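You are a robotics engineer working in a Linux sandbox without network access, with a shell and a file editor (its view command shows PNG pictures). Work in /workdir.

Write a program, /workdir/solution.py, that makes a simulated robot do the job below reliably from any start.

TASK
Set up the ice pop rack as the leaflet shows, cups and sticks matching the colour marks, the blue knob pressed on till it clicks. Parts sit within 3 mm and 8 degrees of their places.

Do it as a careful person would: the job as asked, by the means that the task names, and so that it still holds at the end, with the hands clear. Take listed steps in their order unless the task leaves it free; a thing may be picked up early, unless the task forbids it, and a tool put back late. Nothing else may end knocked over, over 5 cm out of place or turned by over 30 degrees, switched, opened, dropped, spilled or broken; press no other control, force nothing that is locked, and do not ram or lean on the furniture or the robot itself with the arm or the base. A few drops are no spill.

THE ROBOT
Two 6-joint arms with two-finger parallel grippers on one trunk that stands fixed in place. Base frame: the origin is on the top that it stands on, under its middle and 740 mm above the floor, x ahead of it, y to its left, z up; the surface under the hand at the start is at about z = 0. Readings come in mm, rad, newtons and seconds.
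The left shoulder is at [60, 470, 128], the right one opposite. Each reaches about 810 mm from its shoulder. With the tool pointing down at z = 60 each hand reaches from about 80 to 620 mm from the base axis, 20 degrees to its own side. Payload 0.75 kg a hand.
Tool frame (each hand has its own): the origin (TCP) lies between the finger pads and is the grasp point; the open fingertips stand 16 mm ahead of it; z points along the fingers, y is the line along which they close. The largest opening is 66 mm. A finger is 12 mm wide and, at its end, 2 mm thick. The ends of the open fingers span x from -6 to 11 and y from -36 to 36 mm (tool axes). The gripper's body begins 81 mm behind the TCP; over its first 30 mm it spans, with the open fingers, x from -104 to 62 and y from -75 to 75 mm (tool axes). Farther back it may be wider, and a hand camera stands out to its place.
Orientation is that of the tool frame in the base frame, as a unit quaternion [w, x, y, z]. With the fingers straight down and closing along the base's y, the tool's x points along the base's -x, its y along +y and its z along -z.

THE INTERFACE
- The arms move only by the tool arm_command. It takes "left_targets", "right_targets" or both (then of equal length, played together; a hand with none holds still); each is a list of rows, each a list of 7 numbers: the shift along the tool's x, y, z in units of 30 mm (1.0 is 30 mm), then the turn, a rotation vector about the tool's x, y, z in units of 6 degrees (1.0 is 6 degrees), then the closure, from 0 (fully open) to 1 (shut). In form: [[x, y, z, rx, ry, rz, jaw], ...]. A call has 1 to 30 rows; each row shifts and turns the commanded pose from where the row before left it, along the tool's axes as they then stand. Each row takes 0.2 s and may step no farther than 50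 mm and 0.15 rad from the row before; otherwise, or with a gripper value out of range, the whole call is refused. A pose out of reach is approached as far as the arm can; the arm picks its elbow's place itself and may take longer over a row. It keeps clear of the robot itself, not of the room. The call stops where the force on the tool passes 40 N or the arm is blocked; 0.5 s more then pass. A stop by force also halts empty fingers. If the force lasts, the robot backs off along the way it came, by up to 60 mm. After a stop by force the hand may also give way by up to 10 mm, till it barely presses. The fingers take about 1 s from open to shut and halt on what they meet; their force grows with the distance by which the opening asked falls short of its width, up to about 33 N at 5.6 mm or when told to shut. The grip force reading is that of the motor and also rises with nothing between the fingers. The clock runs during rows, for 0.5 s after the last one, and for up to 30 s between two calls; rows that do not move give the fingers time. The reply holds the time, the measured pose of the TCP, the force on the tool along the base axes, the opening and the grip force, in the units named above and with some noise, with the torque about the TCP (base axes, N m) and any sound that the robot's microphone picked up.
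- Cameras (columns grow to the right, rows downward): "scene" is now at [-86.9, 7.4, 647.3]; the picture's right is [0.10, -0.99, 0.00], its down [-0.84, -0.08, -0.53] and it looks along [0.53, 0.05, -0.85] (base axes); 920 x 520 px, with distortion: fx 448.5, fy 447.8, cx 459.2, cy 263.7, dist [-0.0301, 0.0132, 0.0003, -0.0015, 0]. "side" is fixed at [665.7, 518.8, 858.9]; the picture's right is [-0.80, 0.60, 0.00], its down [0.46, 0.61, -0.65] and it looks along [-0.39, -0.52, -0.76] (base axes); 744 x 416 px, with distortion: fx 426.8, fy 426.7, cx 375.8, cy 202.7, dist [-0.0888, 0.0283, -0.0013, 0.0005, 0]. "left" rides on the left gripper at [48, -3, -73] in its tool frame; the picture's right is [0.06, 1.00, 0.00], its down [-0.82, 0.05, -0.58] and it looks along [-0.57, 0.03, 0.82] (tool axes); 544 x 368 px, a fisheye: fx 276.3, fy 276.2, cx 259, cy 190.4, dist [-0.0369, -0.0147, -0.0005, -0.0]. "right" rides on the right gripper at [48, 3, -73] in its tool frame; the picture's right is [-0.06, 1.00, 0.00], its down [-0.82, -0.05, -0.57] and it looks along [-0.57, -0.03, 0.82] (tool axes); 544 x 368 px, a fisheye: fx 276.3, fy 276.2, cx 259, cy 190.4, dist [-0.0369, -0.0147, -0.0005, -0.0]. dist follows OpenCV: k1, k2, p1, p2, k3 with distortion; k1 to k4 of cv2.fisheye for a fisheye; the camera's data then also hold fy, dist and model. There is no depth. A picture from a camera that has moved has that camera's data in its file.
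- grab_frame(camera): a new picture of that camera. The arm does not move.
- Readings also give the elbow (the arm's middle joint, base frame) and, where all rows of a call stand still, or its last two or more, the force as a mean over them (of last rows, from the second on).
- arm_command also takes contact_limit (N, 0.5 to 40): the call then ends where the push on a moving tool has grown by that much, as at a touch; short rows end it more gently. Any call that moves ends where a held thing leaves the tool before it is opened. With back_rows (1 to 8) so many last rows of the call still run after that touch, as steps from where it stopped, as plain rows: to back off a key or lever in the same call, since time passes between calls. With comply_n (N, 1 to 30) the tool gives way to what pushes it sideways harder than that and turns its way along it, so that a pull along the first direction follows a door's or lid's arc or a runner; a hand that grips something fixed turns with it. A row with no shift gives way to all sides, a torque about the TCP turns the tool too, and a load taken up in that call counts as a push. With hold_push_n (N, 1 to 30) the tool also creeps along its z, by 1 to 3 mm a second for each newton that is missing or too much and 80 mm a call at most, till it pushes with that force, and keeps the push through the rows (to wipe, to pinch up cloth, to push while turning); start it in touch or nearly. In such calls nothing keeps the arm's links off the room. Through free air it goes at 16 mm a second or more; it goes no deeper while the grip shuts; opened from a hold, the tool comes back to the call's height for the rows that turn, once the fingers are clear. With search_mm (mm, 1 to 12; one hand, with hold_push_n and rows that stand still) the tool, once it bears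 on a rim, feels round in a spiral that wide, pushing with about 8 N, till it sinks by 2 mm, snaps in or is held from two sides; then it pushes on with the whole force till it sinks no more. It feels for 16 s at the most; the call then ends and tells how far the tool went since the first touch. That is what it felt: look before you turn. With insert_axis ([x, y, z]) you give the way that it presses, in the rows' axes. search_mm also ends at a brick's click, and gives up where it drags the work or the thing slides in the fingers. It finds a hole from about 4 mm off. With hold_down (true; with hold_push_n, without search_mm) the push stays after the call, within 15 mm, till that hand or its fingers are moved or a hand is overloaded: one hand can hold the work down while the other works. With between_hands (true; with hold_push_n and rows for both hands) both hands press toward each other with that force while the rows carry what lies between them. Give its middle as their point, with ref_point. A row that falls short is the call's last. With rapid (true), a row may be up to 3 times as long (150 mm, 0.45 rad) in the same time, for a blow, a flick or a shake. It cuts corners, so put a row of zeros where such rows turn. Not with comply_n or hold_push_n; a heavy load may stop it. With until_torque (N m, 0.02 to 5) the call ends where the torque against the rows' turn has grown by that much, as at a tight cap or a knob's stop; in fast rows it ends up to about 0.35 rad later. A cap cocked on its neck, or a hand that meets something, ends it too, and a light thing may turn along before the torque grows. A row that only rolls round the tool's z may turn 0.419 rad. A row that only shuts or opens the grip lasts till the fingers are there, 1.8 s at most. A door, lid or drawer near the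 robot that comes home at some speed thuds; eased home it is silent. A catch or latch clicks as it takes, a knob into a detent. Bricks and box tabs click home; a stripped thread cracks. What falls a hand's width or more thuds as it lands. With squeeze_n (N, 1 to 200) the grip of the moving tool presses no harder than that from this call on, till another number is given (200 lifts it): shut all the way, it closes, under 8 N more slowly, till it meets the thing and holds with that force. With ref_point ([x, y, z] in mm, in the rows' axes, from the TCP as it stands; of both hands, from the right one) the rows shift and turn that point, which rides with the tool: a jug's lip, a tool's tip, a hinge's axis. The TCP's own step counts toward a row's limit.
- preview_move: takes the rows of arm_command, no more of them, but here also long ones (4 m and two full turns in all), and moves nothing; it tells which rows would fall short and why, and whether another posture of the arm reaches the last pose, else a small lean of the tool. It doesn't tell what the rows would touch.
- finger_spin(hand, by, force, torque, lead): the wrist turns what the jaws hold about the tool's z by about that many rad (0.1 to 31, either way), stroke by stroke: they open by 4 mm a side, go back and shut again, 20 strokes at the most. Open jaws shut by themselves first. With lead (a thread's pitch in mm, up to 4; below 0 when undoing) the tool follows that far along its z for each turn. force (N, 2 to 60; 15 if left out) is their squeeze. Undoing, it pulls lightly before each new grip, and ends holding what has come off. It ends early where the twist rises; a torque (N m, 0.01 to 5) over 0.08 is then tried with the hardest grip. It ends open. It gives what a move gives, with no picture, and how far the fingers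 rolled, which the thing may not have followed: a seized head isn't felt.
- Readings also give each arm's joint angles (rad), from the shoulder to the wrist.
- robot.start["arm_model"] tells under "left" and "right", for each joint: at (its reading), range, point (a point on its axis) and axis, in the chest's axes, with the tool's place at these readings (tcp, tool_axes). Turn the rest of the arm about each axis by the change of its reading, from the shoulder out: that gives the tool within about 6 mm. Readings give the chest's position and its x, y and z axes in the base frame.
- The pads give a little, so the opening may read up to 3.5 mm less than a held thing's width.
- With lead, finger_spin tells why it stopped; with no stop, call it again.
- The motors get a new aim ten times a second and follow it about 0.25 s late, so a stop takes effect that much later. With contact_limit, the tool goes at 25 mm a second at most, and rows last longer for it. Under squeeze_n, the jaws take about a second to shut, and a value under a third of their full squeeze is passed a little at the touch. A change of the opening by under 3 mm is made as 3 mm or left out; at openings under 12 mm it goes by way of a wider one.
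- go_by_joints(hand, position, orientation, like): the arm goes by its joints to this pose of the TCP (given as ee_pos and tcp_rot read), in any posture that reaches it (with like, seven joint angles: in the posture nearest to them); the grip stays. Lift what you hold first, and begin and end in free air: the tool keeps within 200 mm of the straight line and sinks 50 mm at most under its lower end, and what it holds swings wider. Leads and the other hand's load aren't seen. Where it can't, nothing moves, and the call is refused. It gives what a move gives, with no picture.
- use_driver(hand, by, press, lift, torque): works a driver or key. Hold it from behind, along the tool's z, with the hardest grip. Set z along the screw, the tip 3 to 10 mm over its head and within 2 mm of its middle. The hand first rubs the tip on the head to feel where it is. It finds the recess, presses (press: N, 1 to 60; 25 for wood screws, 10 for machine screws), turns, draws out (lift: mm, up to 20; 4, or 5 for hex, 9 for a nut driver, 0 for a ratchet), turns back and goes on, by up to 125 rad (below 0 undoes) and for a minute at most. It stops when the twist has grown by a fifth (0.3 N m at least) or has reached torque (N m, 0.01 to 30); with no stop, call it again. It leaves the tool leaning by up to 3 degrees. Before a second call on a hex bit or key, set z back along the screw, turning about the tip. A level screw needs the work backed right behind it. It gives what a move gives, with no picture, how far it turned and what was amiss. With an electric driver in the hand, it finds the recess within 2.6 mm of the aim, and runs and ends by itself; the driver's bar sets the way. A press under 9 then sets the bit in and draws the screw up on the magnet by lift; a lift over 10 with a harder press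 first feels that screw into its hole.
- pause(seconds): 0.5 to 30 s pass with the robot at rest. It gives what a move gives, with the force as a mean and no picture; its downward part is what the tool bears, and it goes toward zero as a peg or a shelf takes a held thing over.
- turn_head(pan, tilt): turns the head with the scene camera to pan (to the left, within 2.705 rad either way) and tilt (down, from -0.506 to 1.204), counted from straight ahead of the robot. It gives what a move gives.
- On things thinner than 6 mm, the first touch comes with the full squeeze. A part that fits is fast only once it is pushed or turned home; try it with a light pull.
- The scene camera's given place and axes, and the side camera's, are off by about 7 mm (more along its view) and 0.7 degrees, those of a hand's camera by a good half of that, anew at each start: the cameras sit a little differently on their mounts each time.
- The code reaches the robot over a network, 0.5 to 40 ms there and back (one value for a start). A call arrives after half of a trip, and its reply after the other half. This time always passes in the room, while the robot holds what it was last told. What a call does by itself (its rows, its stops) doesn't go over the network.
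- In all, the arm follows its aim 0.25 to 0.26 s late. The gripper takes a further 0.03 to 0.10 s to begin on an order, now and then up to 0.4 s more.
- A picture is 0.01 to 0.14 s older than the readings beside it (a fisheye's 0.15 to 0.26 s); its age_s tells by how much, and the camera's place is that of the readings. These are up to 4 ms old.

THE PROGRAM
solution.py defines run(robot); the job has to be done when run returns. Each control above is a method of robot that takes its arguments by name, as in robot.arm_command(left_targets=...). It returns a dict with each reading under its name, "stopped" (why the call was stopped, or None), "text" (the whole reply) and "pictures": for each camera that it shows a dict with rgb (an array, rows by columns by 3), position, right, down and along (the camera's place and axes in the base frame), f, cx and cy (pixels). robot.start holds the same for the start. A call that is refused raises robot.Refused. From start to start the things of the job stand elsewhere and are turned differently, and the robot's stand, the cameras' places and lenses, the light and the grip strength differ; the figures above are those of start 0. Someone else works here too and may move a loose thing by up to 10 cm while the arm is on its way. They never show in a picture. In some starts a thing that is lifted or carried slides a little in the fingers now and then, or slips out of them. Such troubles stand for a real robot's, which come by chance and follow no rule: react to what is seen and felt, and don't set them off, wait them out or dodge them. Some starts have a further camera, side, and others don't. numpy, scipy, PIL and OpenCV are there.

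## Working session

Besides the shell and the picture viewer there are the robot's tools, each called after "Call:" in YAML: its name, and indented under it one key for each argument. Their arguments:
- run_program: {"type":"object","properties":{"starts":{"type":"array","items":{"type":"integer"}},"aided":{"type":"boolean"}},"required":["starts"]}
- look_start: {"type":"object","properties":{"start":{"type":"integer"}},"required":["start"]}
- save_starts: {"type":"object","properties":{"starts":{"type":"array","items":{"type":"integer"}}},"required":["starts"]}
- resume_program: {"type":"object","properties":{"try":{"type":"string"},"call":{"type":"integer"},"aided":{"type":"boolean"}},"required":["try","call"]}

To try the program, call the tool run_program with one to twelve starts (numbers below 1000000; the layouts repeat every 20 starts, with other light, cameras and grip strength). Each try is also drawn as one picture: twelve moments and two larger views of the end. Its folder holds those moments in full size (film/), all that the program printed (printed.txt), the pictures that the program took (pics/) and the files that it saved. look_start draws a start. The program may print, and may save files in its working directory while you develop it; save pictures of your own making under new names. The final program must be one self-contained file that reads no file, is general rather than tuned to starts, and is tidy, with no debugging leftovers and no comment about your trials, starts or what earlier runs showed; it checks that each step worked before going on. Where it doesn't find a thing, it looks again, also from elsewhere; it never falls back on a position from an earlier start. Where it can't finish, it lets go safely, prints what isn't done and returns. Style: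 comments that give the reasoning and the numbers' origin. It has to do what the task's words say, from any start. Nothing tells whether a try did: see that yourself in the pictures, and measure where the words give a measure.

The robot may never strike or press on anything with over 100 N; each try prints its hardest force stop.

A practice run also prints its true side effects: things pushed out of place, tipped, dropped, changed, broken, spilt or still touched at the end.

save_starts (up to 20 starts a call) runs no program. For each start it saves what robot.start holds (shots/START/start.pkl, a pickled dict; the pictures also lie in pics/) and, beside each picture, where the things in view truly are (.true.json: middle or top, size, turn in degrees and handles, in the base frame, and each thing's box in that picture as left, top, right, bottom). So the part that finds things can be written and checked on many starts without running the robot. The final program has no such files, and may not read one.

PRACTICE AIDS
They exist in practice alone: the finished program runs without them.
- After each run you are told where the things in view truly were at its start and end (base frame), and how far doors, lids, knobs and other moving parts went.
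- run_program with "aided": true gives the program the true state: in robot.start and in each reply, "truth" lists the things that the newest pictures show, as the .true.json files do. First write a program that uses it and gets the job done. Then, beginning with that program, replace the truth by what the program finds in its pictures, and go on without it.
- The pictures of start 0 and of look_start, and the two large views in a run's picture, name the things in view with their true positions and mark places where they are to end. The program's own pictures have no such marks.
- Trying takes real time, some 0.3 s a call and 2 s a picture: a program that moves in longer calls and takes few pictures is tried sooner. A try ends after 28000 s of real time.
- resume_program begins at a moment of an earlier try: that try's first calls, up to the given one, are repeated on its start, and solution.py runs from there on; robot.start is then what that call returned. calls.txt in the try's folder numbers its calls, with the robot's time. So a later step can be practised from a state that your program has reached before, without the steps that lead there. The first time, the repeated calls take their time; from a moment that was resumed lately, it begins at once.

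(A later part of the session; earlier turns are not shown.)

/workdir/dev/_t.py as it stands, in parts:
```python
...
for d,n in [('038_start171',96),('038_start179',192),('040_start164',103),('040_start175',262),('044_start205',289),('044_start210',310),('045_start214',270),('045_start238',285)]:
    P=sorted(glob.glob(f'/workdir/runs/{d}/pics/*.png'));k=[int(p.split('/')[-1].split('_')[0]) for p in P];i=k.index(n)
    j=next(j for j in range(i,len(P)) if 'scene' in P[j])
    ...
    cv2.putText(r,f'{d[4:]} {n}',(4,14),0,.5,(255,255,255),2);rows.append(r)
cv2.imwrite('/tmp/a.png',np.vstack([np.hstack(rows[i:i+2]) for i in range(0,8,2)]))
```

```bash
cd /workdir && sed -n 1,103p src/25_parts.py
```

```text
# ---------------------------------------------------------------- the things of the job
# All sizes were measured in close pictures. A thing's frame lies in the middle of its top, with z up,
# x across the rack (away from the robot) and y along it.

SLOTS = (108, 70, 32, -32, -70, -108)   # y of the rack's and the guide's slots, from the robot's left
DECK = 74.0                             # height of the rack's deck
TABLE = np.array([450, 700, 0])         # half the size of the table's top, as the head sees it


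class Kind:
    """A kind of thing. `shape` has the edges that pictures show, `hull` is the plainer body used for outlines
    and clearances. `lies` lists the ways it can come to rest as (turn from upright, how unlikely that is);
    `spins` is the number of turns about z that leave it the same."""

    def __init__(self, name, pieces, hull=None, lies=((np.eye(3), 0),), spins=2, spacing=3.0):
        self.name, self.lies, self.spins = name, lies, spins
        self.shape = Shape(pieces, spacing)
        self.hull = Shape(hull or pieces, 2 * spacing)

    def alike(self, T):
        """All the poses in which the thing looks as it does in T."""
        return [T @ pose(R=rot_z(2 * np.pi * i / self.spins)) for i in range(self.spins)]

    def nearest(self, T, other):
        """T spun about its own z so as to match the other pose best."""
        turn = heading(T[:3, :3].T @ other[:3, 0])
        return T @ pose(R=rot_z(turn if self.spins > 2 else turn - wrap(turn, 2 * np.pi / self.spins)))

    def resting(self, R, xy, level=0.0):
        """The pose turned by R with the middle over xy and the lowest point on that level."""
        T = pose(R=R)
        return shifted(T, np.r_[xy - apply(T, self.hull.middle)[:2], level - apply(T, self.hull.corners)[:, 2].min()])


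def rack_pieces(sides):
    return (pierced_plate(68.2, 291.6, -4.2, 0, [(y, 45.9, 26) for y in SLOTS])
            + [box(-44.2, 44.2, -169.1, 169.1, -DECK, 3 - DECK)]
            + [box(-33.4, 33.4, s * 142, s * 145.8, 3 - DECK, -4.2) for s in (-1, 1)]
            + [turned((0, 4), (top - 5, 4), (top, 2.2), at=(0, y), sides=sides)
               for y, top in ((0, 32), (134, 27.6), (-134, 27.6))]
            + [box(-34.7, -34.1, y - 14, y + 14, -14.2, 0) for y in SLOTS])


def rest_pieces(length, height, holes):
    return (pierced_plate(64.5, length, -6, 0, holes)
            + [box(-37.5, 37.5, s * length / 2, s * (length / 2 - 10), -height, -6) for s in (-1, 1)])


CUP_BODY = taper((-12, 43, 23.5), (-74, 37, 17))
STICK_BLADE = taper((-28, 10.8, 3.3), (-79, 10.8, 3.3), (-84, 4.7, 1.5))
KNOB_CAP = turned((0, 10.8), (-0.6, 12.3), (-2.2, 13), (-9.2, 13), (-10.8, 12.3), (-11.4, 10.8), sides=24)
# A lying cup rests on its flange and foot at 83 degrees, a lying knob on its cap and stem at 72, or on its cap's rim.
CUP = Kind("cup", pierced_plate(52, 32, -12, 0, [(0, 39.5, 19)]) + [CUP_BODY],
           [box(-26, 26, -16, 16, -12, 0), CUP_BODY],
           [(np.eye(3), 0), (rot_x(83 * DEG), 1), (rot_y(83 * DEG), 1), (rot_x(np.pi), 2),
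            (rot_x(25 * DEG), 2), (rot_y(25 * DEG), 2)], spacing=2.0)
STICK = Kind("stick", [rounded(box(-8.8, 8.8, -2.8, 2.8, -24.8, -3.2), 3.2), STICK_BLADE],
             [box(-12, 12, -6, 6, -28, 0), STICK_BLADE],
             [(rot_x(90 * DEG), 1), (rot_y(90 * DEG), 1.5), (rot_x(60 * DEG), 2.5), (rot_x(115 * DEG), 2.5)],
             spacing=1.5)
KNOB = Kind("knob", [KNOB_CAP, turned((-11.4, 8.4), (-26, 8.4), sides=24)],
            [turned((0, 13), (-11.4, 13), sides=12), turned((-11.4, 8.4), (-26, 8.4), sides=12)],
            [(np.eye(3), 0), (rot_x(72 * DEG), 1), (rot_x(90 * DEG), 1.4), (rot_x(np.pi), 1)], spins=16, spacing=1.5)
GUIDE = Kind("guide",
             pierced_plate(56, 292, -8, 0, [(y, 12.3, 4.4) for y in SLOTS] + [(y, 9, 9) for y in (-134, 0, 134)]),
             [box(-28, 28, -146, 146, -8, 0)])
# On the rack the guide's sides can't be told from the deck's, white on white, so it is known by the rims of its holes.
GUIDE_HOLES = Shape(GUIDE.shape.pieces, 1.5)
GUIDE_HOLES.keep((np.abs(GUIDE_HOLES.points[:, 0]) < 10) & (GUIDE_HOLES.points[:, 2] > -0.1))
GUIDE_HOLES.outward[:, 2] = 0
RACK = Kind("rack", rack_pieces(32), rack_pieces(8), spins=1)
MARK = Kind("mark", [box(-35, -34.1, -14, 14, -14.2, 0)])
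CUP_REST = Kind("cup rest", rest_pieces(188, 66, [(y, 47, 27) for y in (-62, 0, 62)]))
STICK_REST = Kind("stick rest", rest_pieces(168, 62, [(y, 12.3, 4.4) for y in (-52, 0, 52)]), rest_pieces(168, 62, []))
BATTENS = Kind("battens", [box(-12, 12, -83, 83, -14, 0)] + [box(-36, 36, s * 83, s * 95, -14, 0) for s in (-1, 1)])
# The leaflet is an A3 board that leans back by 30 degrees on a prop; its frame lies in the middle of its foot.
BOARD = [(x + d, y, z) for x, z in ((0, 0), (148, 257)) for y in (-210, 210) for d in (0, 0.5)]
LEAFLET = Kind("leaflet", [np.array(BOARD)], [np.array(BOARD + [(200, -210, 0), (200, 210, 0)])], spins=1, spacing=8.0)

# The places that take a part upright: {holder: [(part, y, height of the part's top over the holder's)]}.
SOCKETS = {RACK: [(CUP, y, 12) for y in SLOTS] + [(GUIDE, 0, 20)],
           GUIDE: [(STICK, y, 28) for y in SLOTS] + [(KNOB, 0, 26)],
           CUP_REST: [(CUP, y, 12) for y in (-62, 0, 62)],
           STICK_REST: [(STICK, y, 28) for y in (-52, 0, 52)]}
# A stick can also jam partway into a slot, aslant. These are such poses in the seat's frame, turned about the slot.
JAMMED = [pose((0, 0, -32), rot_y(across * DEG) @ rot_x(along * DEG)) @ pose((0, 0, 32 + out))
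          for out, slants in ((18, (-9, 9)), (32, (-9, 9)), (45, (-25, -12, 12, 25)))
          for across in slants for along in (-8, 8)]
# How a part goes in: from what height over its seat; how well it is lined up first, along and about the base axes;
# the play at its foot across and along the rack; the height that it is lowered to; and the height under which nothing
# can hold it up but the fingers. A part pressed on its seat may jump in the fingers, so it is let go just over it.
Entry = collections.namedtuple("Entry", "height tolerance play end enough")
ENTRIES = {CUP: Entry(62, (1.2, 1.2, 3, 0.02, 0.02, 0.02), (4.4, 4.5), 2, 7),
           GUIDE: Entry(20, (0.7, 0.7, 2, 0.012, 0.03, 0.005), (2.3, 2.3), 1.5, 4.5),
           KNOB: Entry(12, (0.7, 0.7, 2, 0.03, 0.03, 0.2), (2.1, 2.1), 6, 10),
           STICK: Entry(56, (1, 0.4, 3, 0.03, 0.03, 0.03), (3.8, 1.4), 3, 8)}
# Leans of the hand in degrees, and what they cost there. From straight behind a part the hand camera doesn't see
# where a cup's foot, a stick's tip or a knob's stem hangs, and a knob pressed from far aside tips over.
LEAN_COSTS = {CUP: ((-20, -10, 0), (6, 1, 0)),
              STICK: ((-20, -10, 10, 35, 45), (6, 2, 0, 0, 4)),
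              KNOB: ((-30, -10, 0, 25, 40), (9, 0.5, 0, 0, 7))}
```

```bash
cd /workdir && sed -n 140,652p src/80_job.py
```

```text
    def survey(self):
        for arm in self.arms:
            self.park(arm)
        view = self.look()
        self.world.update(view)
        show_world("survey", self.world, view)  #D
        return view

    def unseen(self, view, points):
        """Which points a picture doesn't show."""
        own = apply(inv(view.T), points)
        reach = 380 if view.fisheye else np.inf   # from farther, a stick's handle is under 9 pixels wide in a fisheye
        hidden = ~view.shows(view.lens(own), 15) | (own[:, 2] < 20) | (norm(own, axis=1) > reach)
        for shape, T in view.covers + self.world.bodies():
            back = inv(T)
            hidden[~hidden] = shape.hides(apply(back, view.T[:3, 3]), apply(back, points[~hidden]))
        return hidden

    def hunt(self, wanted):
        """Look for missing things with the head, then with the hands: where one was lost or the head can't see."""
        world, view = self.world, self.survey()
        if all(t.T is not None for t in wanted):
            return
        grid = np.array(list(itertools.product(range(-40, 720, 22), range(-700, 701, 22), [8.0])))
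        grid = grid[(world.inside_table(grid) > 30) & (STAND.distance(grid) > 10)]
        for shape, T in world.bodies():
            grid = grid[shape.distance(apply(inv(T), grid)) > 6]
        behind, aside = apply(inv(world.leaflet.T), grid)[:, :2].T
        grid = grid[behind < np.where(np.abs(aside) < 210, 0, 150)]
        worth = 0.05 + self.unseen(view, grid)
        if self.handled in wanted:
            worth *= 1 + 8 * np.exp(-(norm(grid[:, :2] - self.trail[:2], axis=1) / 150) ** 2)
        lens, rng = self.look(self.arms[0]), np.random.default_rng(len(grid))
        for _ in range(14):
            options = []
            for target in rng.choice(grid, 150, p=worth / worth.sum()):
                arm = self.arms[rng.integers(2)]
                tool = tool_pose((0, 0, 0), rng.uniform(-np.pi, np.pi), rng.uniform(-35, 25) * DEG)
                # The clearest part of a hand's picture lies 15 degrees off the fingers' way, beside their tips.
                sightline = tool[:3, :3] @ (-0.26, 0, 0.97)
                tool[:3, 3] = target - rng.uniform(220, 280) * sightline - tool[:3, :3] @ arm.mount[:3, 3]
                if self.can_stand(arm, tool, 25):
                    lens.T, lens.covers = tool @ arm.mount, [(fingers(WIDEST), tool)]
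                    options.append((worth @ self.unseen(lens, grid), arm, tool))
            _, arm, tool = min(options, key=lambda o: o[0], default=(0, None, None))
            if arm and self.travel(arm, joints_for(arm.hand, tool), WIDEST):
                view = self.look(arm)
                world.update(view, 400)
                show_world("hunt", world, view)  #D
                if all(t.T is not None for t in wanted):
                    return
                worth[~self.unseen(view, grid)] *= 0.15

    # ---- taking and putting

    def take(self, thing, carry):
        """Look at a part from close by, and lift it. Gives False, with empty hands, where it is not as planned."""
        world, arm, grasp = self.world, carry.arm, carry.grasp
        planned = carry.tool @ inv(grasp.tool)
        view = self.look(arm)
        world.seek(view, thing)
        show_world("hover", world, view, thing)  #D
        for back, slack in ((22, 20), (0, 6)):
            if thing.T is None:
                break
            T = thing.kind.nearest(thing.T, planned)
            tool, (far, turn) = T @ grasp.tool, gap(T, planned)
            settled = thing.kind.nearest(world.settled(thing), T)
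            room = room_for(arm, settled @ grasp.tool, grasp.opening, world.bodies([thing]))
            note("seen off by", as_nudge(inv(planned) @ T) * [1, 1, 1, 57, 57, 57])  #D
            if far > slack or turn > 20 * DEG or room < -2:
                break
            planned = T
            if back:
                if not arm.glide(backed_off(tool, back)):
                    break
                view = self.look(arm)
                world.recheck(view, thing)
                show_world("near", world, view, thing)  #D
                continue
            if arm.close_in(tool):
                arm.set_jaws(0)
                note("width", arm.opening, miss(arm.tool, tool, PAD) * [1, 1, 1, 57, 57, 57])  #D
                # The pads give, so the opening reads about 1.2 mm less than the width.
                if abs(arm.opening + 1.2 - grasp.width) < 3:
                    # Shutting centres the part between the fingers and squares it to them.
                    d = as_nudge(inv(arm.tool) @ tool) * (1, 0, 1, 0, 1, 0)
                    rise = Place(world, thing, T).rise
                    arm.load, arm.grip, arm.width = thing, nudge(d) @ inv(grasp.tool), arm.opening
                    thing.T, thing.held, thing.home = None, True, None
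                    # A stick that is jammed aslant in a slot comes out along its own length.
                    way = T[:3, 2] / T[2, 2] if thing.kind is STICK and leans(T) else UP
                    arm.glide(shifted(arm.tool, (rise + 4) * way), 10)
                    return True
                arm.set_jaws(grasp.opening)
        if gap(arm.tool, backed_off(carry.tool, STANDOFF))[0] > 15:
            arm.glide(backed_off(arm.tool, 40))
        return False

    def see_grip(self, arm, view):
        """Measure how the part sits in the fingers; it may have slid or swung."""
        thing, about = arm.load, apply(inv(arm.grip), PAD)
        holders = [t for t in (self.world.rack, self.world.guide) if t.T is not None]
        covers = view.covers[-1:] + [(t.kind.shape, t.T) for t in holders]

        def sights(d):
            return [sight(view, thing.kind.shape, arm.tool @ varied(arm.grip, d, about), covers, thing.colour)]

        # The knob is too short and round to show a small swing.
        swing = 0.004 if thing.kind is KNOB else 0.03
        near = fit(sights, [2.5, 1, 2.5, 0.025, swing, 0.025], (10, 5, 3))
        wide = search_and_fit(sights, [5, 1, 6, 0.025, 8 * swing, 0.025], 1500, 2)
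        found = wide if wide.shares[0] > near.shares[0] + 0.1 else near
        note("grip", found.x * [1, 1, 1, 57, 57, 57], near.shares[0], wide.shares[0])  #D
        if found.shares[0] > 0.3:
            arm.grip = varied(arm.grip, found.x, about)
        view.covers.append((thing.kind.hull, arm.tool @ arm.grip))

    def see_holder(self, arm, view, holder, seat):
        """Where a hand's picture puts a seat of the rack or the guide, or None. What is left of the arm's error
        cancels that way, since the held part is measured in the same picture."""
        shape = GUIDE_HOLES if holder.kind is GUIDE else holder.kind.shape
        covers, about = self.world.covers(view, [holder]), apply(inv(holder.T), seat[:3, 3])
        T = shifted(holder.T, arm.drift)
        found = fit(lambda d: [sight(view, shape, varied(T, d, about), covers)],
                    [2.5, 2.5, 1.5, 0.012, 0.012, 0.012], (8, 4, 3))
        note("holder", (found.x + np.r_[arm.drift, 0, 0, 0]) * [1, 1, 1, 57, 57, 57], found.shares[0], np.diag(found.spread)[:3] ** 0.5)  #D
        self.last = sight(view, shape, varied(T, found.x, about), covers)  #D
        if found.shares[0] < 0.35 or np.diag(found.spread)[:2].max() > 1:
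            return None
        seen = varied(shifted(seat, arm.drift), found.x, (0, 0, 0))
        arm.drift = arm.drift + 0.3 * found.x[:3]
        return seen

    def insert(self, arm, place, nominal):
        """Line the held part up over its seat by sight, and feel it down. Gives whether it went in."""
        kind = arm.load.kind
        entry, foot = ENTRIES[kind], -2 * kind.hull.half[2] * UP
        seat = shifted(nominal, arm.drift)

        def look_again():
            nonlocal seat
            view = self.look(arm)
            self.see_grip(arm, view)
            seen = self.see_holder(arm, view, place.holder, nominal)
            show("aim", [self.last, sight(view, arm.load.kind.shape, arm.tool @ arm.grip, view.covers[-2:-1], arm.load.colour)])  #D
            seat = seat if seen is None else seen

        def tool_for(z):
            return seat @ pose((*aside, z)) @ inv(arm.grip)

        def hover():
            """Where the shoulder's arc through the mouth of the seat begins; from 10 mm up the foot doesn't hide it."""
            return tool_at(arm.hand, swung(arm.hand, joints_for(arm.hand, tool_for(entry.height - 2)), 12))

        def offset():
            return apply(inv(seat) @ arm.tool @ arm.grip, foot) - foot

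        def height():
            return offset()[2]

        def astray():
            note("error", miss(arm.tool, hover(), apply(arm.grip, foot)) * [1, 1, 1, 57, 57, 57])  #D
            return np.abs(miss(arm.tool, hover(), apply(arm.grip, foot)) / entry.tolerance).max()

        # The guide hides the whole rack under it, so the rack is looked at past its side.
        over = arm.tool
        if kind is GUIDE:
            arm.glide(shifted(over, -50 * nominal[:3, 0]))
        look_again()
        if kind is GUIDE:
            arm.glide(over)
        # The seat lies a mm or so from where it is seen. Each miss tells where it is not, and the next aim
        # is the spot with the most belief within the play.
        spots = np.array(list(itertools.product(np.arange(-5, 5.1, 0.5), repeat=2)))
        belief = (1 + (spots ** 2).sum(1) / 4) ** -3
        covered = np.exp(-(((spots[:, None] - spots) / entry.play) ** 2).sum(2))
        stray = np.zeros(2)
        for misses in range(10):
            if kind is STICK and misses in (3, 6):
                # A seated stick may have sprung out and be lying on this slot, hidden by the held one.
                back = arm.q
                self.survey()
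                if self.world.strays_at(arm.load, nominal) or not self.travel(arm, back):
                    note("COVERED")  #D
                    return False
            aside = spots[np.argmax(covered @ belief)] - stray
            note("aside", aside)  #D
            deepest = shifted(nominal, (entry.enough - 2) * UP) @ inv(arm.grip)
            if room_for(arm, deepest, arm.width + 6, self.obstacles(arm)) < -1 or not arm.glide(hover(), 10):
                return False
            for _ in range(3):
                arm.trim(hover(), apply(arm.grip, foot), entry.tolerance, 6)
                if arm.reply["stopped"]:   # this high up, only something unforeseen can be in the way
                    return False
                look_again()
                if astray() < 1.5:
                    break
            if arm.dip(height() - max(entry.height - 8, entry.end + 2)):
                note("dipped", apply(inv(seat) @ arm.tool @ arm.grip, foot) - foot, arm.reply[arm.hand + "_contact_force"])  #D
                for goal, stride in ((entry.end + 8, 12), (entry.end, 4)):
                    if height() > goal + 1 and not arm.feel(tool_for(goal), stride):
                        break
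                    note("down", apply(inv(seat) @ arm.tool @ arm.grip, foot) - foot, arm.reply[arm.hand + "_contact_force"])  #D
            if height() > entry.enough:
                note("held back", apply(inv(seat) @ arm.tool @ arm.grip, foot) - foot, arm.reply[arm.hand + "_contact_force"])  #D
                look_again()   # it may be home all the same, if it has slid down in the fingers
            if height() < entry.enough:
                return True
            if height() > entry.height - 8:
                belief *= np.where((np.abs(spots - offset()[:2]) < 0.8 * np.array(entry.play)).all(1), 0.1, 1)
                # About a third of what the arm strays on the way down comes again; the rest is chance.
                stray += np.clip(offset()[:2] - aside - stray, -3, 3) / 3
            arm.glide(shifted(arm.tool, (entry.height + 10 - height()) * UP), 10)
        return False

    def set_down(self, arm, T):
        """Put the held part on the table, after a look at the spot. Gives whether it got there."""
        world, view = self.world, self.look(arm)
        self.see_grip(arm, view)
        world.update(view, 260)
        if (clearance([(arm.load.kind.hull, T)], world.bodies([world.battens]), 5) < 5
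                or room_for(arm, shifted(T, 3 * UP) @ inv(arm.grip), arm.width + 6, world.bodies()) < 0
                or not arm.glide(shifted(T, 8 * UP) @ inv(arm.grip))):
            return False
        arm.trim(shifted(T, 8 * UP) @ inv(arm.grip), PAD, (5, 5, 3, 0.025, 0.025, 0.1))
        arm.feel(shifted(T, -4 * UP) @ inv(arm.grip), 3, 4)
        note("set down", (arm.tool @ arm.grip)[2, 3] - T[2, 3])  #D
        return True

    def let_go(self, arm):
        thing, arm.load = arm.load, None
        thing.T, thing.held = arm.tool @ arm.grip, False
        self.trail = thing.middle
        arm.set_jaws(arm.width + 15)
        arm.glide(backed_off(arm.tool, STANDOFF - 10), 8)

    def put(self, arm, place, T):
        """Take the held part to a place and let go of it there. Gives False, still holding it, where that fails."""
        thing, over = arm.load, shifted(T, (place.rise + 8) * UP)
        if not self.travel(arm, joints_for(arm.hand, over @ inv(arm.grip))):
            return False
        arm.clicked = False
        if not (self.insert(arm, place, T) if place.holder else self.set_down(arm, T)):
            return False
        locks = place.holder and thing.kind is KNOB
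        if locks:
            arm.press(35)   # short of the robot's stop at 40 N, after which it would back off and pull at the knob
        self.let_go(arm)
        if locks and not arm.clicked:
            # The knob may have slid in the grip; the shut fingertips can't slide past its top.
            start = arm.tool
            tips = pose(T[:3, 3] + 8 * UP - start[:3, :3] @ PAD, start[:3, :3])
            arm.set_jaws(0)
            arm.glide(shifted(tips, 10 * UP))
            arm.trim(shifted(tips, 10 * UP), PAD, (1.5, 1.5, 3, 0.05, 0.05, 0.05))
            arm.feel(shifted(tips, -4 * UP), 4)
            arm.press(40)
            arm.glide(start)
        return True

    def put_aside(self, arm, origin):
        """Put the held part where its grip allows, so that it can be taken anew."""
        options = [(place.penalty + awkwardness(arm.hand, T @ inv(arm.grip), place.rise), place, T)
                   for place in stopovers(self.world, arm.load, True) + origin for T in place.kind.alike(place.T)]
        roomy = ((place, T) for cost, place, T in sorted(options, key=lambda o: o[0])
                 if cost < np.inf and room_for(arm, T @ inv(arm.grip), arm.width + 15, place.others) > 1)
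        if any(self.put(arm, place, T) for place, T in itertools.islice(roomy, 3)):
            return
        # It may have slid in the fingers so far that it fits no place; then open table takes it as it hangs.
        tools = (tool_pose((*xy, 140), side * DEG, lean * DEG) for xy in free_spots(self.world, arm.load)
                 for lean in (0, 20) for side in range(0, 360, 45))
        if not any(self.can_stand(arm, T, 25) and self.travel(arm, joints_for(arm.hand, T)) for T in tools):
            raise Unfinished(f"there is no place to put {arm.load} down")
        note("LET DOWN")  #D
        self.let_down(arm)

    def let_down(self, arm):
        """Lower the held part till it or the hand touches something, and let go."""
        arm.feel(shifted(arm.tool, -lowest(arm.bodies()) * UP), 6, 4)
        self.let_go(arm)

    def drag(self, thing):
        """Draw a part that no grasp reaches toward open table, with the shut fingertips pressed on its top."""
        world, plan = self.world, best_drag(self.world, self.arms, thing)
        if plan is None:
            raise Unfinished(f"neither hand gets at {thing}")
        arm, tool, by = plan
        note("===== drag", thing, thing.middle, arm.hand, by, tool[:3, 2])  #D
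        self.handled, self.trail = thing, thing.middle
        world.setbacks.append(tool)
        if not self.travel(arm, joints_for(arm.hand, backed_off(tool, STANDOFF)), 0):
            return
        planned, view = thing.T, self.look(arm)
        world.seek(view, thing)
        show_world("hover", world, view, thing)  #D
        if (thing.T is None or norm(thing.middle - self.trail) > 10
                or thing.T[:3, 2] @ planned[:3, 2] < np.cos(15 * DEG)):
            return
        tool = shifted(tool, (top_of(thing.kind, thing.T) - top_of(thing.kind, planned)) * (1, 1, 0))
        if not arm.glide(shifted(tool, 12 * UP)):
            return
        arm.trim(shifted(tool, 12 * UP), PAD, (1.5, 1.5, 4, 0.05, 0.05, 0.05))
        arm.feel(shifted(tool, -5 * UP), 3, 4)
        note("pressed", miss(arm.tool, tool, PAD), arm.reply[arm.hand + "_contact_force"])  #D
        arm.wipe(by, 14)
        note("dragged", miss(arm.tool, shifted(tool, by), PAD), arm.reply[arm.hand + "_contact_force"])  #D
        arm.glide(backed_off(shifted(arm.tool, 15 * UP), 40))
        thing.T = shifted(thing.T, by)
        view = self.look(arm)
        world.seek(view, thing)
        show_world("hover", world, view, thing)  #D

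    def check(self, arm, thing, seat):
        """See whether a part sits in its seat. The seats centre the parts, so one that is off is far off."""
        world, view = self.world, self.look(arm)
        nominal = self.seat_pose(seat)
        thing.T, there = nominal, shifted(nominal, arm.drift)
        seen = self.see_holder(arm, view, world.guide if seat.kind is GUIDE else self.holder(seat), nominal)
        if seat.kind is GUIDE:
            # It hides the rack, so the arm's own error doesn't cancel; but beside its posts it would be 9 mm off.
            T, allowed = seen, 5
        else:
            there, allowed = there if seen is None else seen, 3
            T, share = world.refine(view, thing.kind, there, thing.colour, [thing])
            show("check", [self.last, sight(view, thing.kind.shape, T, world.covers(view, [thing]), thing.colour)])  #D
            note("share", share)  #D
            T = T if share > 0.4 else None
        if T is not None and (seat.kind is not KNOB or arm.clicked):
            # One picture tells a thing's distance far less well than its direction.
            off, sightline = T[:3, 3] - there[:3, 3], unit(there[:3, 3] - view.T[:3, 3])
            note("check", thing, off, norm(np.cross(off, sightline)), off @ sightline, gap(there, thing.kind.nearest(T, there))[1] / DEG)  #D
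            turn = gap(there, thing.kind.nearest(T, there))[1]
            if norm(np.cross(off, sightline)) < allowed and abs(off @ sightline) < 7 and turn < 12 * DEG:
                thing.home = seat
                return True
        note("CHECK FAILED")  #D
        world.seek(view, thing)
        return False

    def review(self, stick):
        """Look at a seated stick once more: each one that goes in jogs the others, and a slot lets its stick turn
        by 10 degrees. One that stands askew is gripped and turned square. Gives whether it was found right."""
        world, place = self.world, Place(self.world, stick, stick.T, self.world.guide)
        carry = best_carry(self.arms, place, place)
        if not carry:
            return True
        arm, grasp = carry.arm, carry.grasp
        note("===== review", stick, stick.home.y, arm.hand, grasp.width, round(grasp.lean / DEG), round(float(carry.cost), 1))  #D
        if not self.travel(arm, joints_for(arm.hand, backed_off(carry.tool, STANDOFF)), grasp.opening):
            return False
        view = self.look(arm)
        T, share = world.refine(view, STICK, shifted(carry.end, arm.drift), stick.colour, [stick])
        show("review", [sight(view, STICK.shape, T, world.covers(view, [stick]), stick.colour)])  #D
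        note("turned", as_nudge(inv(carry.end) @ T) * [1, 1, 1, 57, 57, 57], share)  #D
        if share < 0.4 or gap(T, carry.end)[0] > 9:
            note("CHECK FAILED")  #D
            stick.home = None
            world.seek(view, stick)
            return False
        # The task allows 8 degrees; half of that leaves room for the picture's error and a last jog.
        if gap(T, carry.end)[1] < 4 * DEG:
            return True
        tool, square = T @ grasp.tool, pose(T[:3, 3], carry.end[:3, :3])
        if arm.glide(backed_off(tool, 22)) and arm.close_in(tool):
            arm.set_jaws(0)
            goal = square @ inv(T) @ arm.tool
            arm.glide(goal)
            arm.trim(goal, PAD, (2.5, 2.5, 2.5, 0.05, 0.05, 0.025), 2)
            note("SQUARED", arm.opening, miss(arm.tool, goal, PAD) * [1, 1, 1, 57, 57, 57])  #D
            arm.set_jaws(grasp.opening)
        arm.glide(backed_off(arm.tool, STANDOFF - 10), 8)
        return False

    # ---- the leaflet's steps

    def seat_pose(self, seat):
        if seat.kind in (KNOB, STICK):
            return self.world.guide.T @ pose((0, seat.y, seat.z - 20))
        return self.world.rack.T @ pose((0, seat.y, seat.z))

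    def holder(self, seat):
        return self.world.guide if seat.kind in (KNOB, STICK) else self.world.rack

    def seats(self):
        """In the leaflet's order: left cups, right cups, guide, knob, left sticks, right sticks."""
        marks = list(zip(self.world.marks, SLOTS))
        return ([Seat(CUP, colour, y, 12) for colour, y in marks]
                + [Seat(GUIDE, "pale", 0, 20), Seat(KNOB, "blue", 0, 46)]
                + [Seat(STICK, colour, y, 48) for colour, y in marks])

    def open_seats(self):
        return [seat for seat in self.seats() if all(t.home != seat for t in self.world.loose)]

    def next_carry(self, seat):
        """The part to move next for a seat, and its carry, which is None where no grasp serves."""
        world, goal = self.world, self.seat_pose(seat)
        things = [t for t in world.loose if (t.kind, t.colour) == seat[:2] and not t.home]
        if missing := [t for t in things if t.T is None]:
            self.hunt(missing)
        # Of two like parts, one that is on its way goes first, else the one farther to the seat's side.
        # One that lies on the rack can't be left there.
        known = sorted((t for t in things if t.T is not None),
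                       key=lambda t: (t is not self.handled, -t.middle[1] * seat.y))
        known = [t for t in known if t.middle[2] > DECK] or known
        if not known:
            raise Unfinished(f"{things[0]} is not to be found")
        if strays := world.strays_at(known[0], goal):
            note("STRAY", strays[0])  #D
            return strays[0], best_way_aside(world, self.arms, strays[0])
        for thing in known:
            if route := best_route(world, self.arms, thing, Place(world, thing, goal, self.holder(seat))):
                self.route = route  #D
                return thing, route[0]
        return known[0], None

    def work_on(self, seat):
        """Carry a part one stage toward a seat, or out of its way."""
        self.route = []  #D
        world, (thing, carry) = self.world, self.next_carry(seat)
        if carry is None:
            return self.drag(thing)
        note("=====", thing, thing.middle, seat.y, [(c.arm.hand, c.grasp.width, round(c.grasp.lean / DEG), round(float(c.cost), 1)) for c in self.route or [carry]])  #D
        self.handled, self.trail = thing, thing.middle
        arm, homeward = carry.arm, gap(carry.end, self.seat_pose(seat))[0] < 1
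        if not self.travel(arm, joints_for(arm.hand, backed_off(carry.tool, STANDOFF)), carry.grasp.opening):
            world.setbacks.append(carry.tool)
            return
        if homeward and gap(thing.T, carry.end)[0] < 12 and self.check(arm, thing, seat):
            return
        origin = [Place(world, thing, carry.tool @ inv(carry.grasp.tool))] * (thing.kind is GUIDE)
        with self.minding_slips(arm):
            if not self.take(thing, carry):
                world.setbacks.append(carry.tool)
            elif not self.put(arm, carry.place, carry.end):
                world.setbacks.append(carry.end @ carry.grasp.tool)
                self.put_aside(arm, origin)
            elif homeward:
                self.check(arm, thing, seat)

    @contextlib.contextmanager
    def minding_slips(self, arm):
        try:
            yield
        except Slipped:
            note("SLIPPED", arm.reply["text"].split("time_s")[0], arm.tool[:3, 3])  #D
            arm.load.held, arm.load = False, None
            self.trail = arm.tool[:3, 3]
            arm.glide(shifted(arm.tool, 30 * UP))

    def get_ready(self):
        if dev_resume(self): return  #D
        for arm in self.arms:
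            self.park(arm)
        scene = self.find_fixtures()
        self.world.update(scene)
        scene = self.calibrate(scene)
        for thing in self.world.loose:
            thing.T = None
        self.world.update(scene)
        show_world("survey", self.world, scene)  #D

    def fill_seats(self):
        tries = collections.Counter()
        while seats := self.open_seats():
            dev_dump(self)  #D
            if not tries[seats[0]]:
                self.world.setbacks = []
            tries[seats[0]] += 1
            if tries[seats[0]] > 16:
                raise Unfinished(f"16 tries did not get the {seats[0].kind.name} into its place")
            self.work_on(seats[0])
            # With the hands out of the way, the head sees whether the parts are all still where they were left.
            self.survey()

    def work(self):
        self.get_ready()
        for _ in range(5):
            self.fill_seats()
            sticks = sorted((t for t in self.world.pops if t.kind is STICK), key=lambda t: t.home.y)
            right = [self.review(stick) for stick in sticks]
            self.survey()
            if all(right) and not self.open_seats():
                return
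        raise Unfinished("the sticks were not all seen to stand square in their slots")

    def withdraw(self):
        """Put down whatever is held, at the worst on what lies under it, and get the hands clear."""
        for arm in sorted(self.arms, key=lambda a: a.load is None):
            with contextlib.suppress(Unfinished, self.robot.Refused), self.minding_slips(arm):
                if arm.load:
                    self.put_aside(arm, [])
            with contextlib.suppress(Unfinished, self.robot.Refused), self.minding_slips(arm):
                if arm.load:
                    self.let_down(arm)
                self.park(arm)


def run(robot):
    robot = dev_begin(robot)  #D
    job = Job(robot)
    try:
        job.work()
        print("The rack is set up.")
    except Exception as trouble:   # whatever it is, nothing may be left hanging in a hand
        note("FAILED", _tb.format_exc())  #D
        job.withdraw()
        print(f"Not finished: {trouble}.")
        for thing in job.world.pops + [job.world.guide, job.world.knob]:
            if not thing.home:
                print(f"Not in its place: {thing}.")
    finally:  #D
        dev_end(job)  #D
```

```bash
cd /workdir && for s in "046_start254 412 432" "046_start257 276 296" "047_start246 137 157" "047_start276 573 593"; do set -- $s; echo "== $1"; awk -v a=$2 -v b=$3 '$1>=a && $1<=b' runs/$1/calls.txt | cut -c1-150; done; head -3 runs/046_start254/calls.txt | cut -c1-200
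```

```text
== 046_start254
412 595.1 s arm_command
413 595.1 s grab_frame
414 596.3 s arm_command
415 597.4 s arm_command
416 598.5 s arm_command
417 599.6 s arm_command
418 600.8 s arm_command
419 601.9 s arm_command
420 603.2 s arm_command
421 604.3 s arm_command
422 605.4 s arm_command
423 606.5 s arm_command
424 607.8 s arm_command
425 609.9 s arm_command
426 609.9 s grab_frame
427 614.3 s arm_command
428 614.3 s grab_frame
429 619.3 s arm_command
430 619.3 s grab_frame
431 621.2 s arm_command
432 621.2 s grab_frame
== 046_start257
276 423.6 s arm_command
277 423.6 s grab_frame
278 424.8 s arm_command
279 425.9 s arm_command
280 427.1 s arm_command
281 428.3 s arm_command
282 429.0 s arm_command
283 429.7 s arm_command
284 430.5 s arm_command
285 431.2 s arm_command
286 431.9 s arm_command
287 432.6 s arm_command
288 433.4 s arm_command
289 434.1 s arm_command
290 434.9 s arm_command
291 435.8 s arm_command
292 436.7 s arm_command
293 438.9 s arm_command
294 438.9 s grab_frame
295 443.3 s arm_command
296 443.3 s grab_frame
== 047_start246
137 238.7 s arm_command
138 238.7 s grab_frame
139 240.2 s arm_command
140 241.3 s arm_command
141 242.4 s arm_command
142 243.5 s arm_command
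143 244.7 s arm_command
144 245.8 s arm_command
145 245.8 s grab_frame
146 247.1 s arm_command
147 248.2 s arm_command
148 249.3 s arm_command
149 250.4 s arm_command
150 251.5 s arm_command
151 252.7 s arm_command
152 253.9 s arm_command
153 255.0 s arm_command
154 255.0 s grab_frame
155 257.1 s arm_command
156 258.2 s arm_command
157 259.3 s arm_command
== 047_start276
573 791.4 s arm_command
574 792.5 s arm_command
575 792.5 s grab_frame
576 793.8 s arm_command
577 794.9 s arm_command
578 796.0 s arm_command
579 797.1 s arm_command
580 798.3 s arm_command
581 799.4 s arm_command
582 800.5 s arm_command
583 800.5 s grab_frame
584 801.8 s arm_command
585 802.9 s arm_command
586 804.0 s arm_command
587 805.2 s arm_command
588 806.3 s arm_command
589 807.4 s arm_command
590 808.5 s arm_command
591 809.6 s arm_command
592 810.8 s arm_command
593 811.9 s arm_command
1 0.8 s go_by_joints
2 4.1 s arm_command
3 4.8 s go_by_joints
```

```bash
cd /workdir && cat > dev/t_around.py <<'E'
# python t_around.py RUNDIR:PIC ... : for each, the stage's hand pictures and the head's before and after -> /tmp/a.png
import sys,glob,cv2,numpy as np
rows=[]
for a in sys.argv[1:]:
    d,n=a.split(':');n=int(n)
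    P=sorted(glob.glob(f'/workdir/runs/{d}/pics/*.png'),key=lambda p:int(p.split('/')[-1].split('_')[0]))
    N=[int(p.split('/')[-1].split('_')[0]) for p in P];i=N.index(n)
    j=i
    while 'scene' not in P[j]: j+=1
    sel=[P[i-1]]+P[i:j][:2]+[None]*(2-len(P[i:j][:2]))+[P[j]]
    row=[]
    for f in sel:
        if f is None: row.append(np.zeros((260,384,3),np.uint8));continue
        im=cv2.imread(f)
        im=im[40:440,170:760] if 'scene' in f else im[::-1,::-1]
        im=cv2.resize(im,(384,260),interpolation=cv2.INTER_AREA).copy()
        cv2.putText(im,d[4:]+' '+f.split('/')[-1][:-4],(5,16),0,.5,(255,255,255),2);row.append(im)
    rows.append(np.hstack(row))
cv2.imwrite('/tmp/a.png',np.vstack(rows))
E
dev/py t_around.py 046_start254:415 046_start257:279 047_start246:140 047_start276:576 && cp /tmp/a.png /tmp/b.png && dev/py t_around.py 046_start252:276 047_start248:254 047_start250:320 047_start263:297
```

```text
(no output)
```

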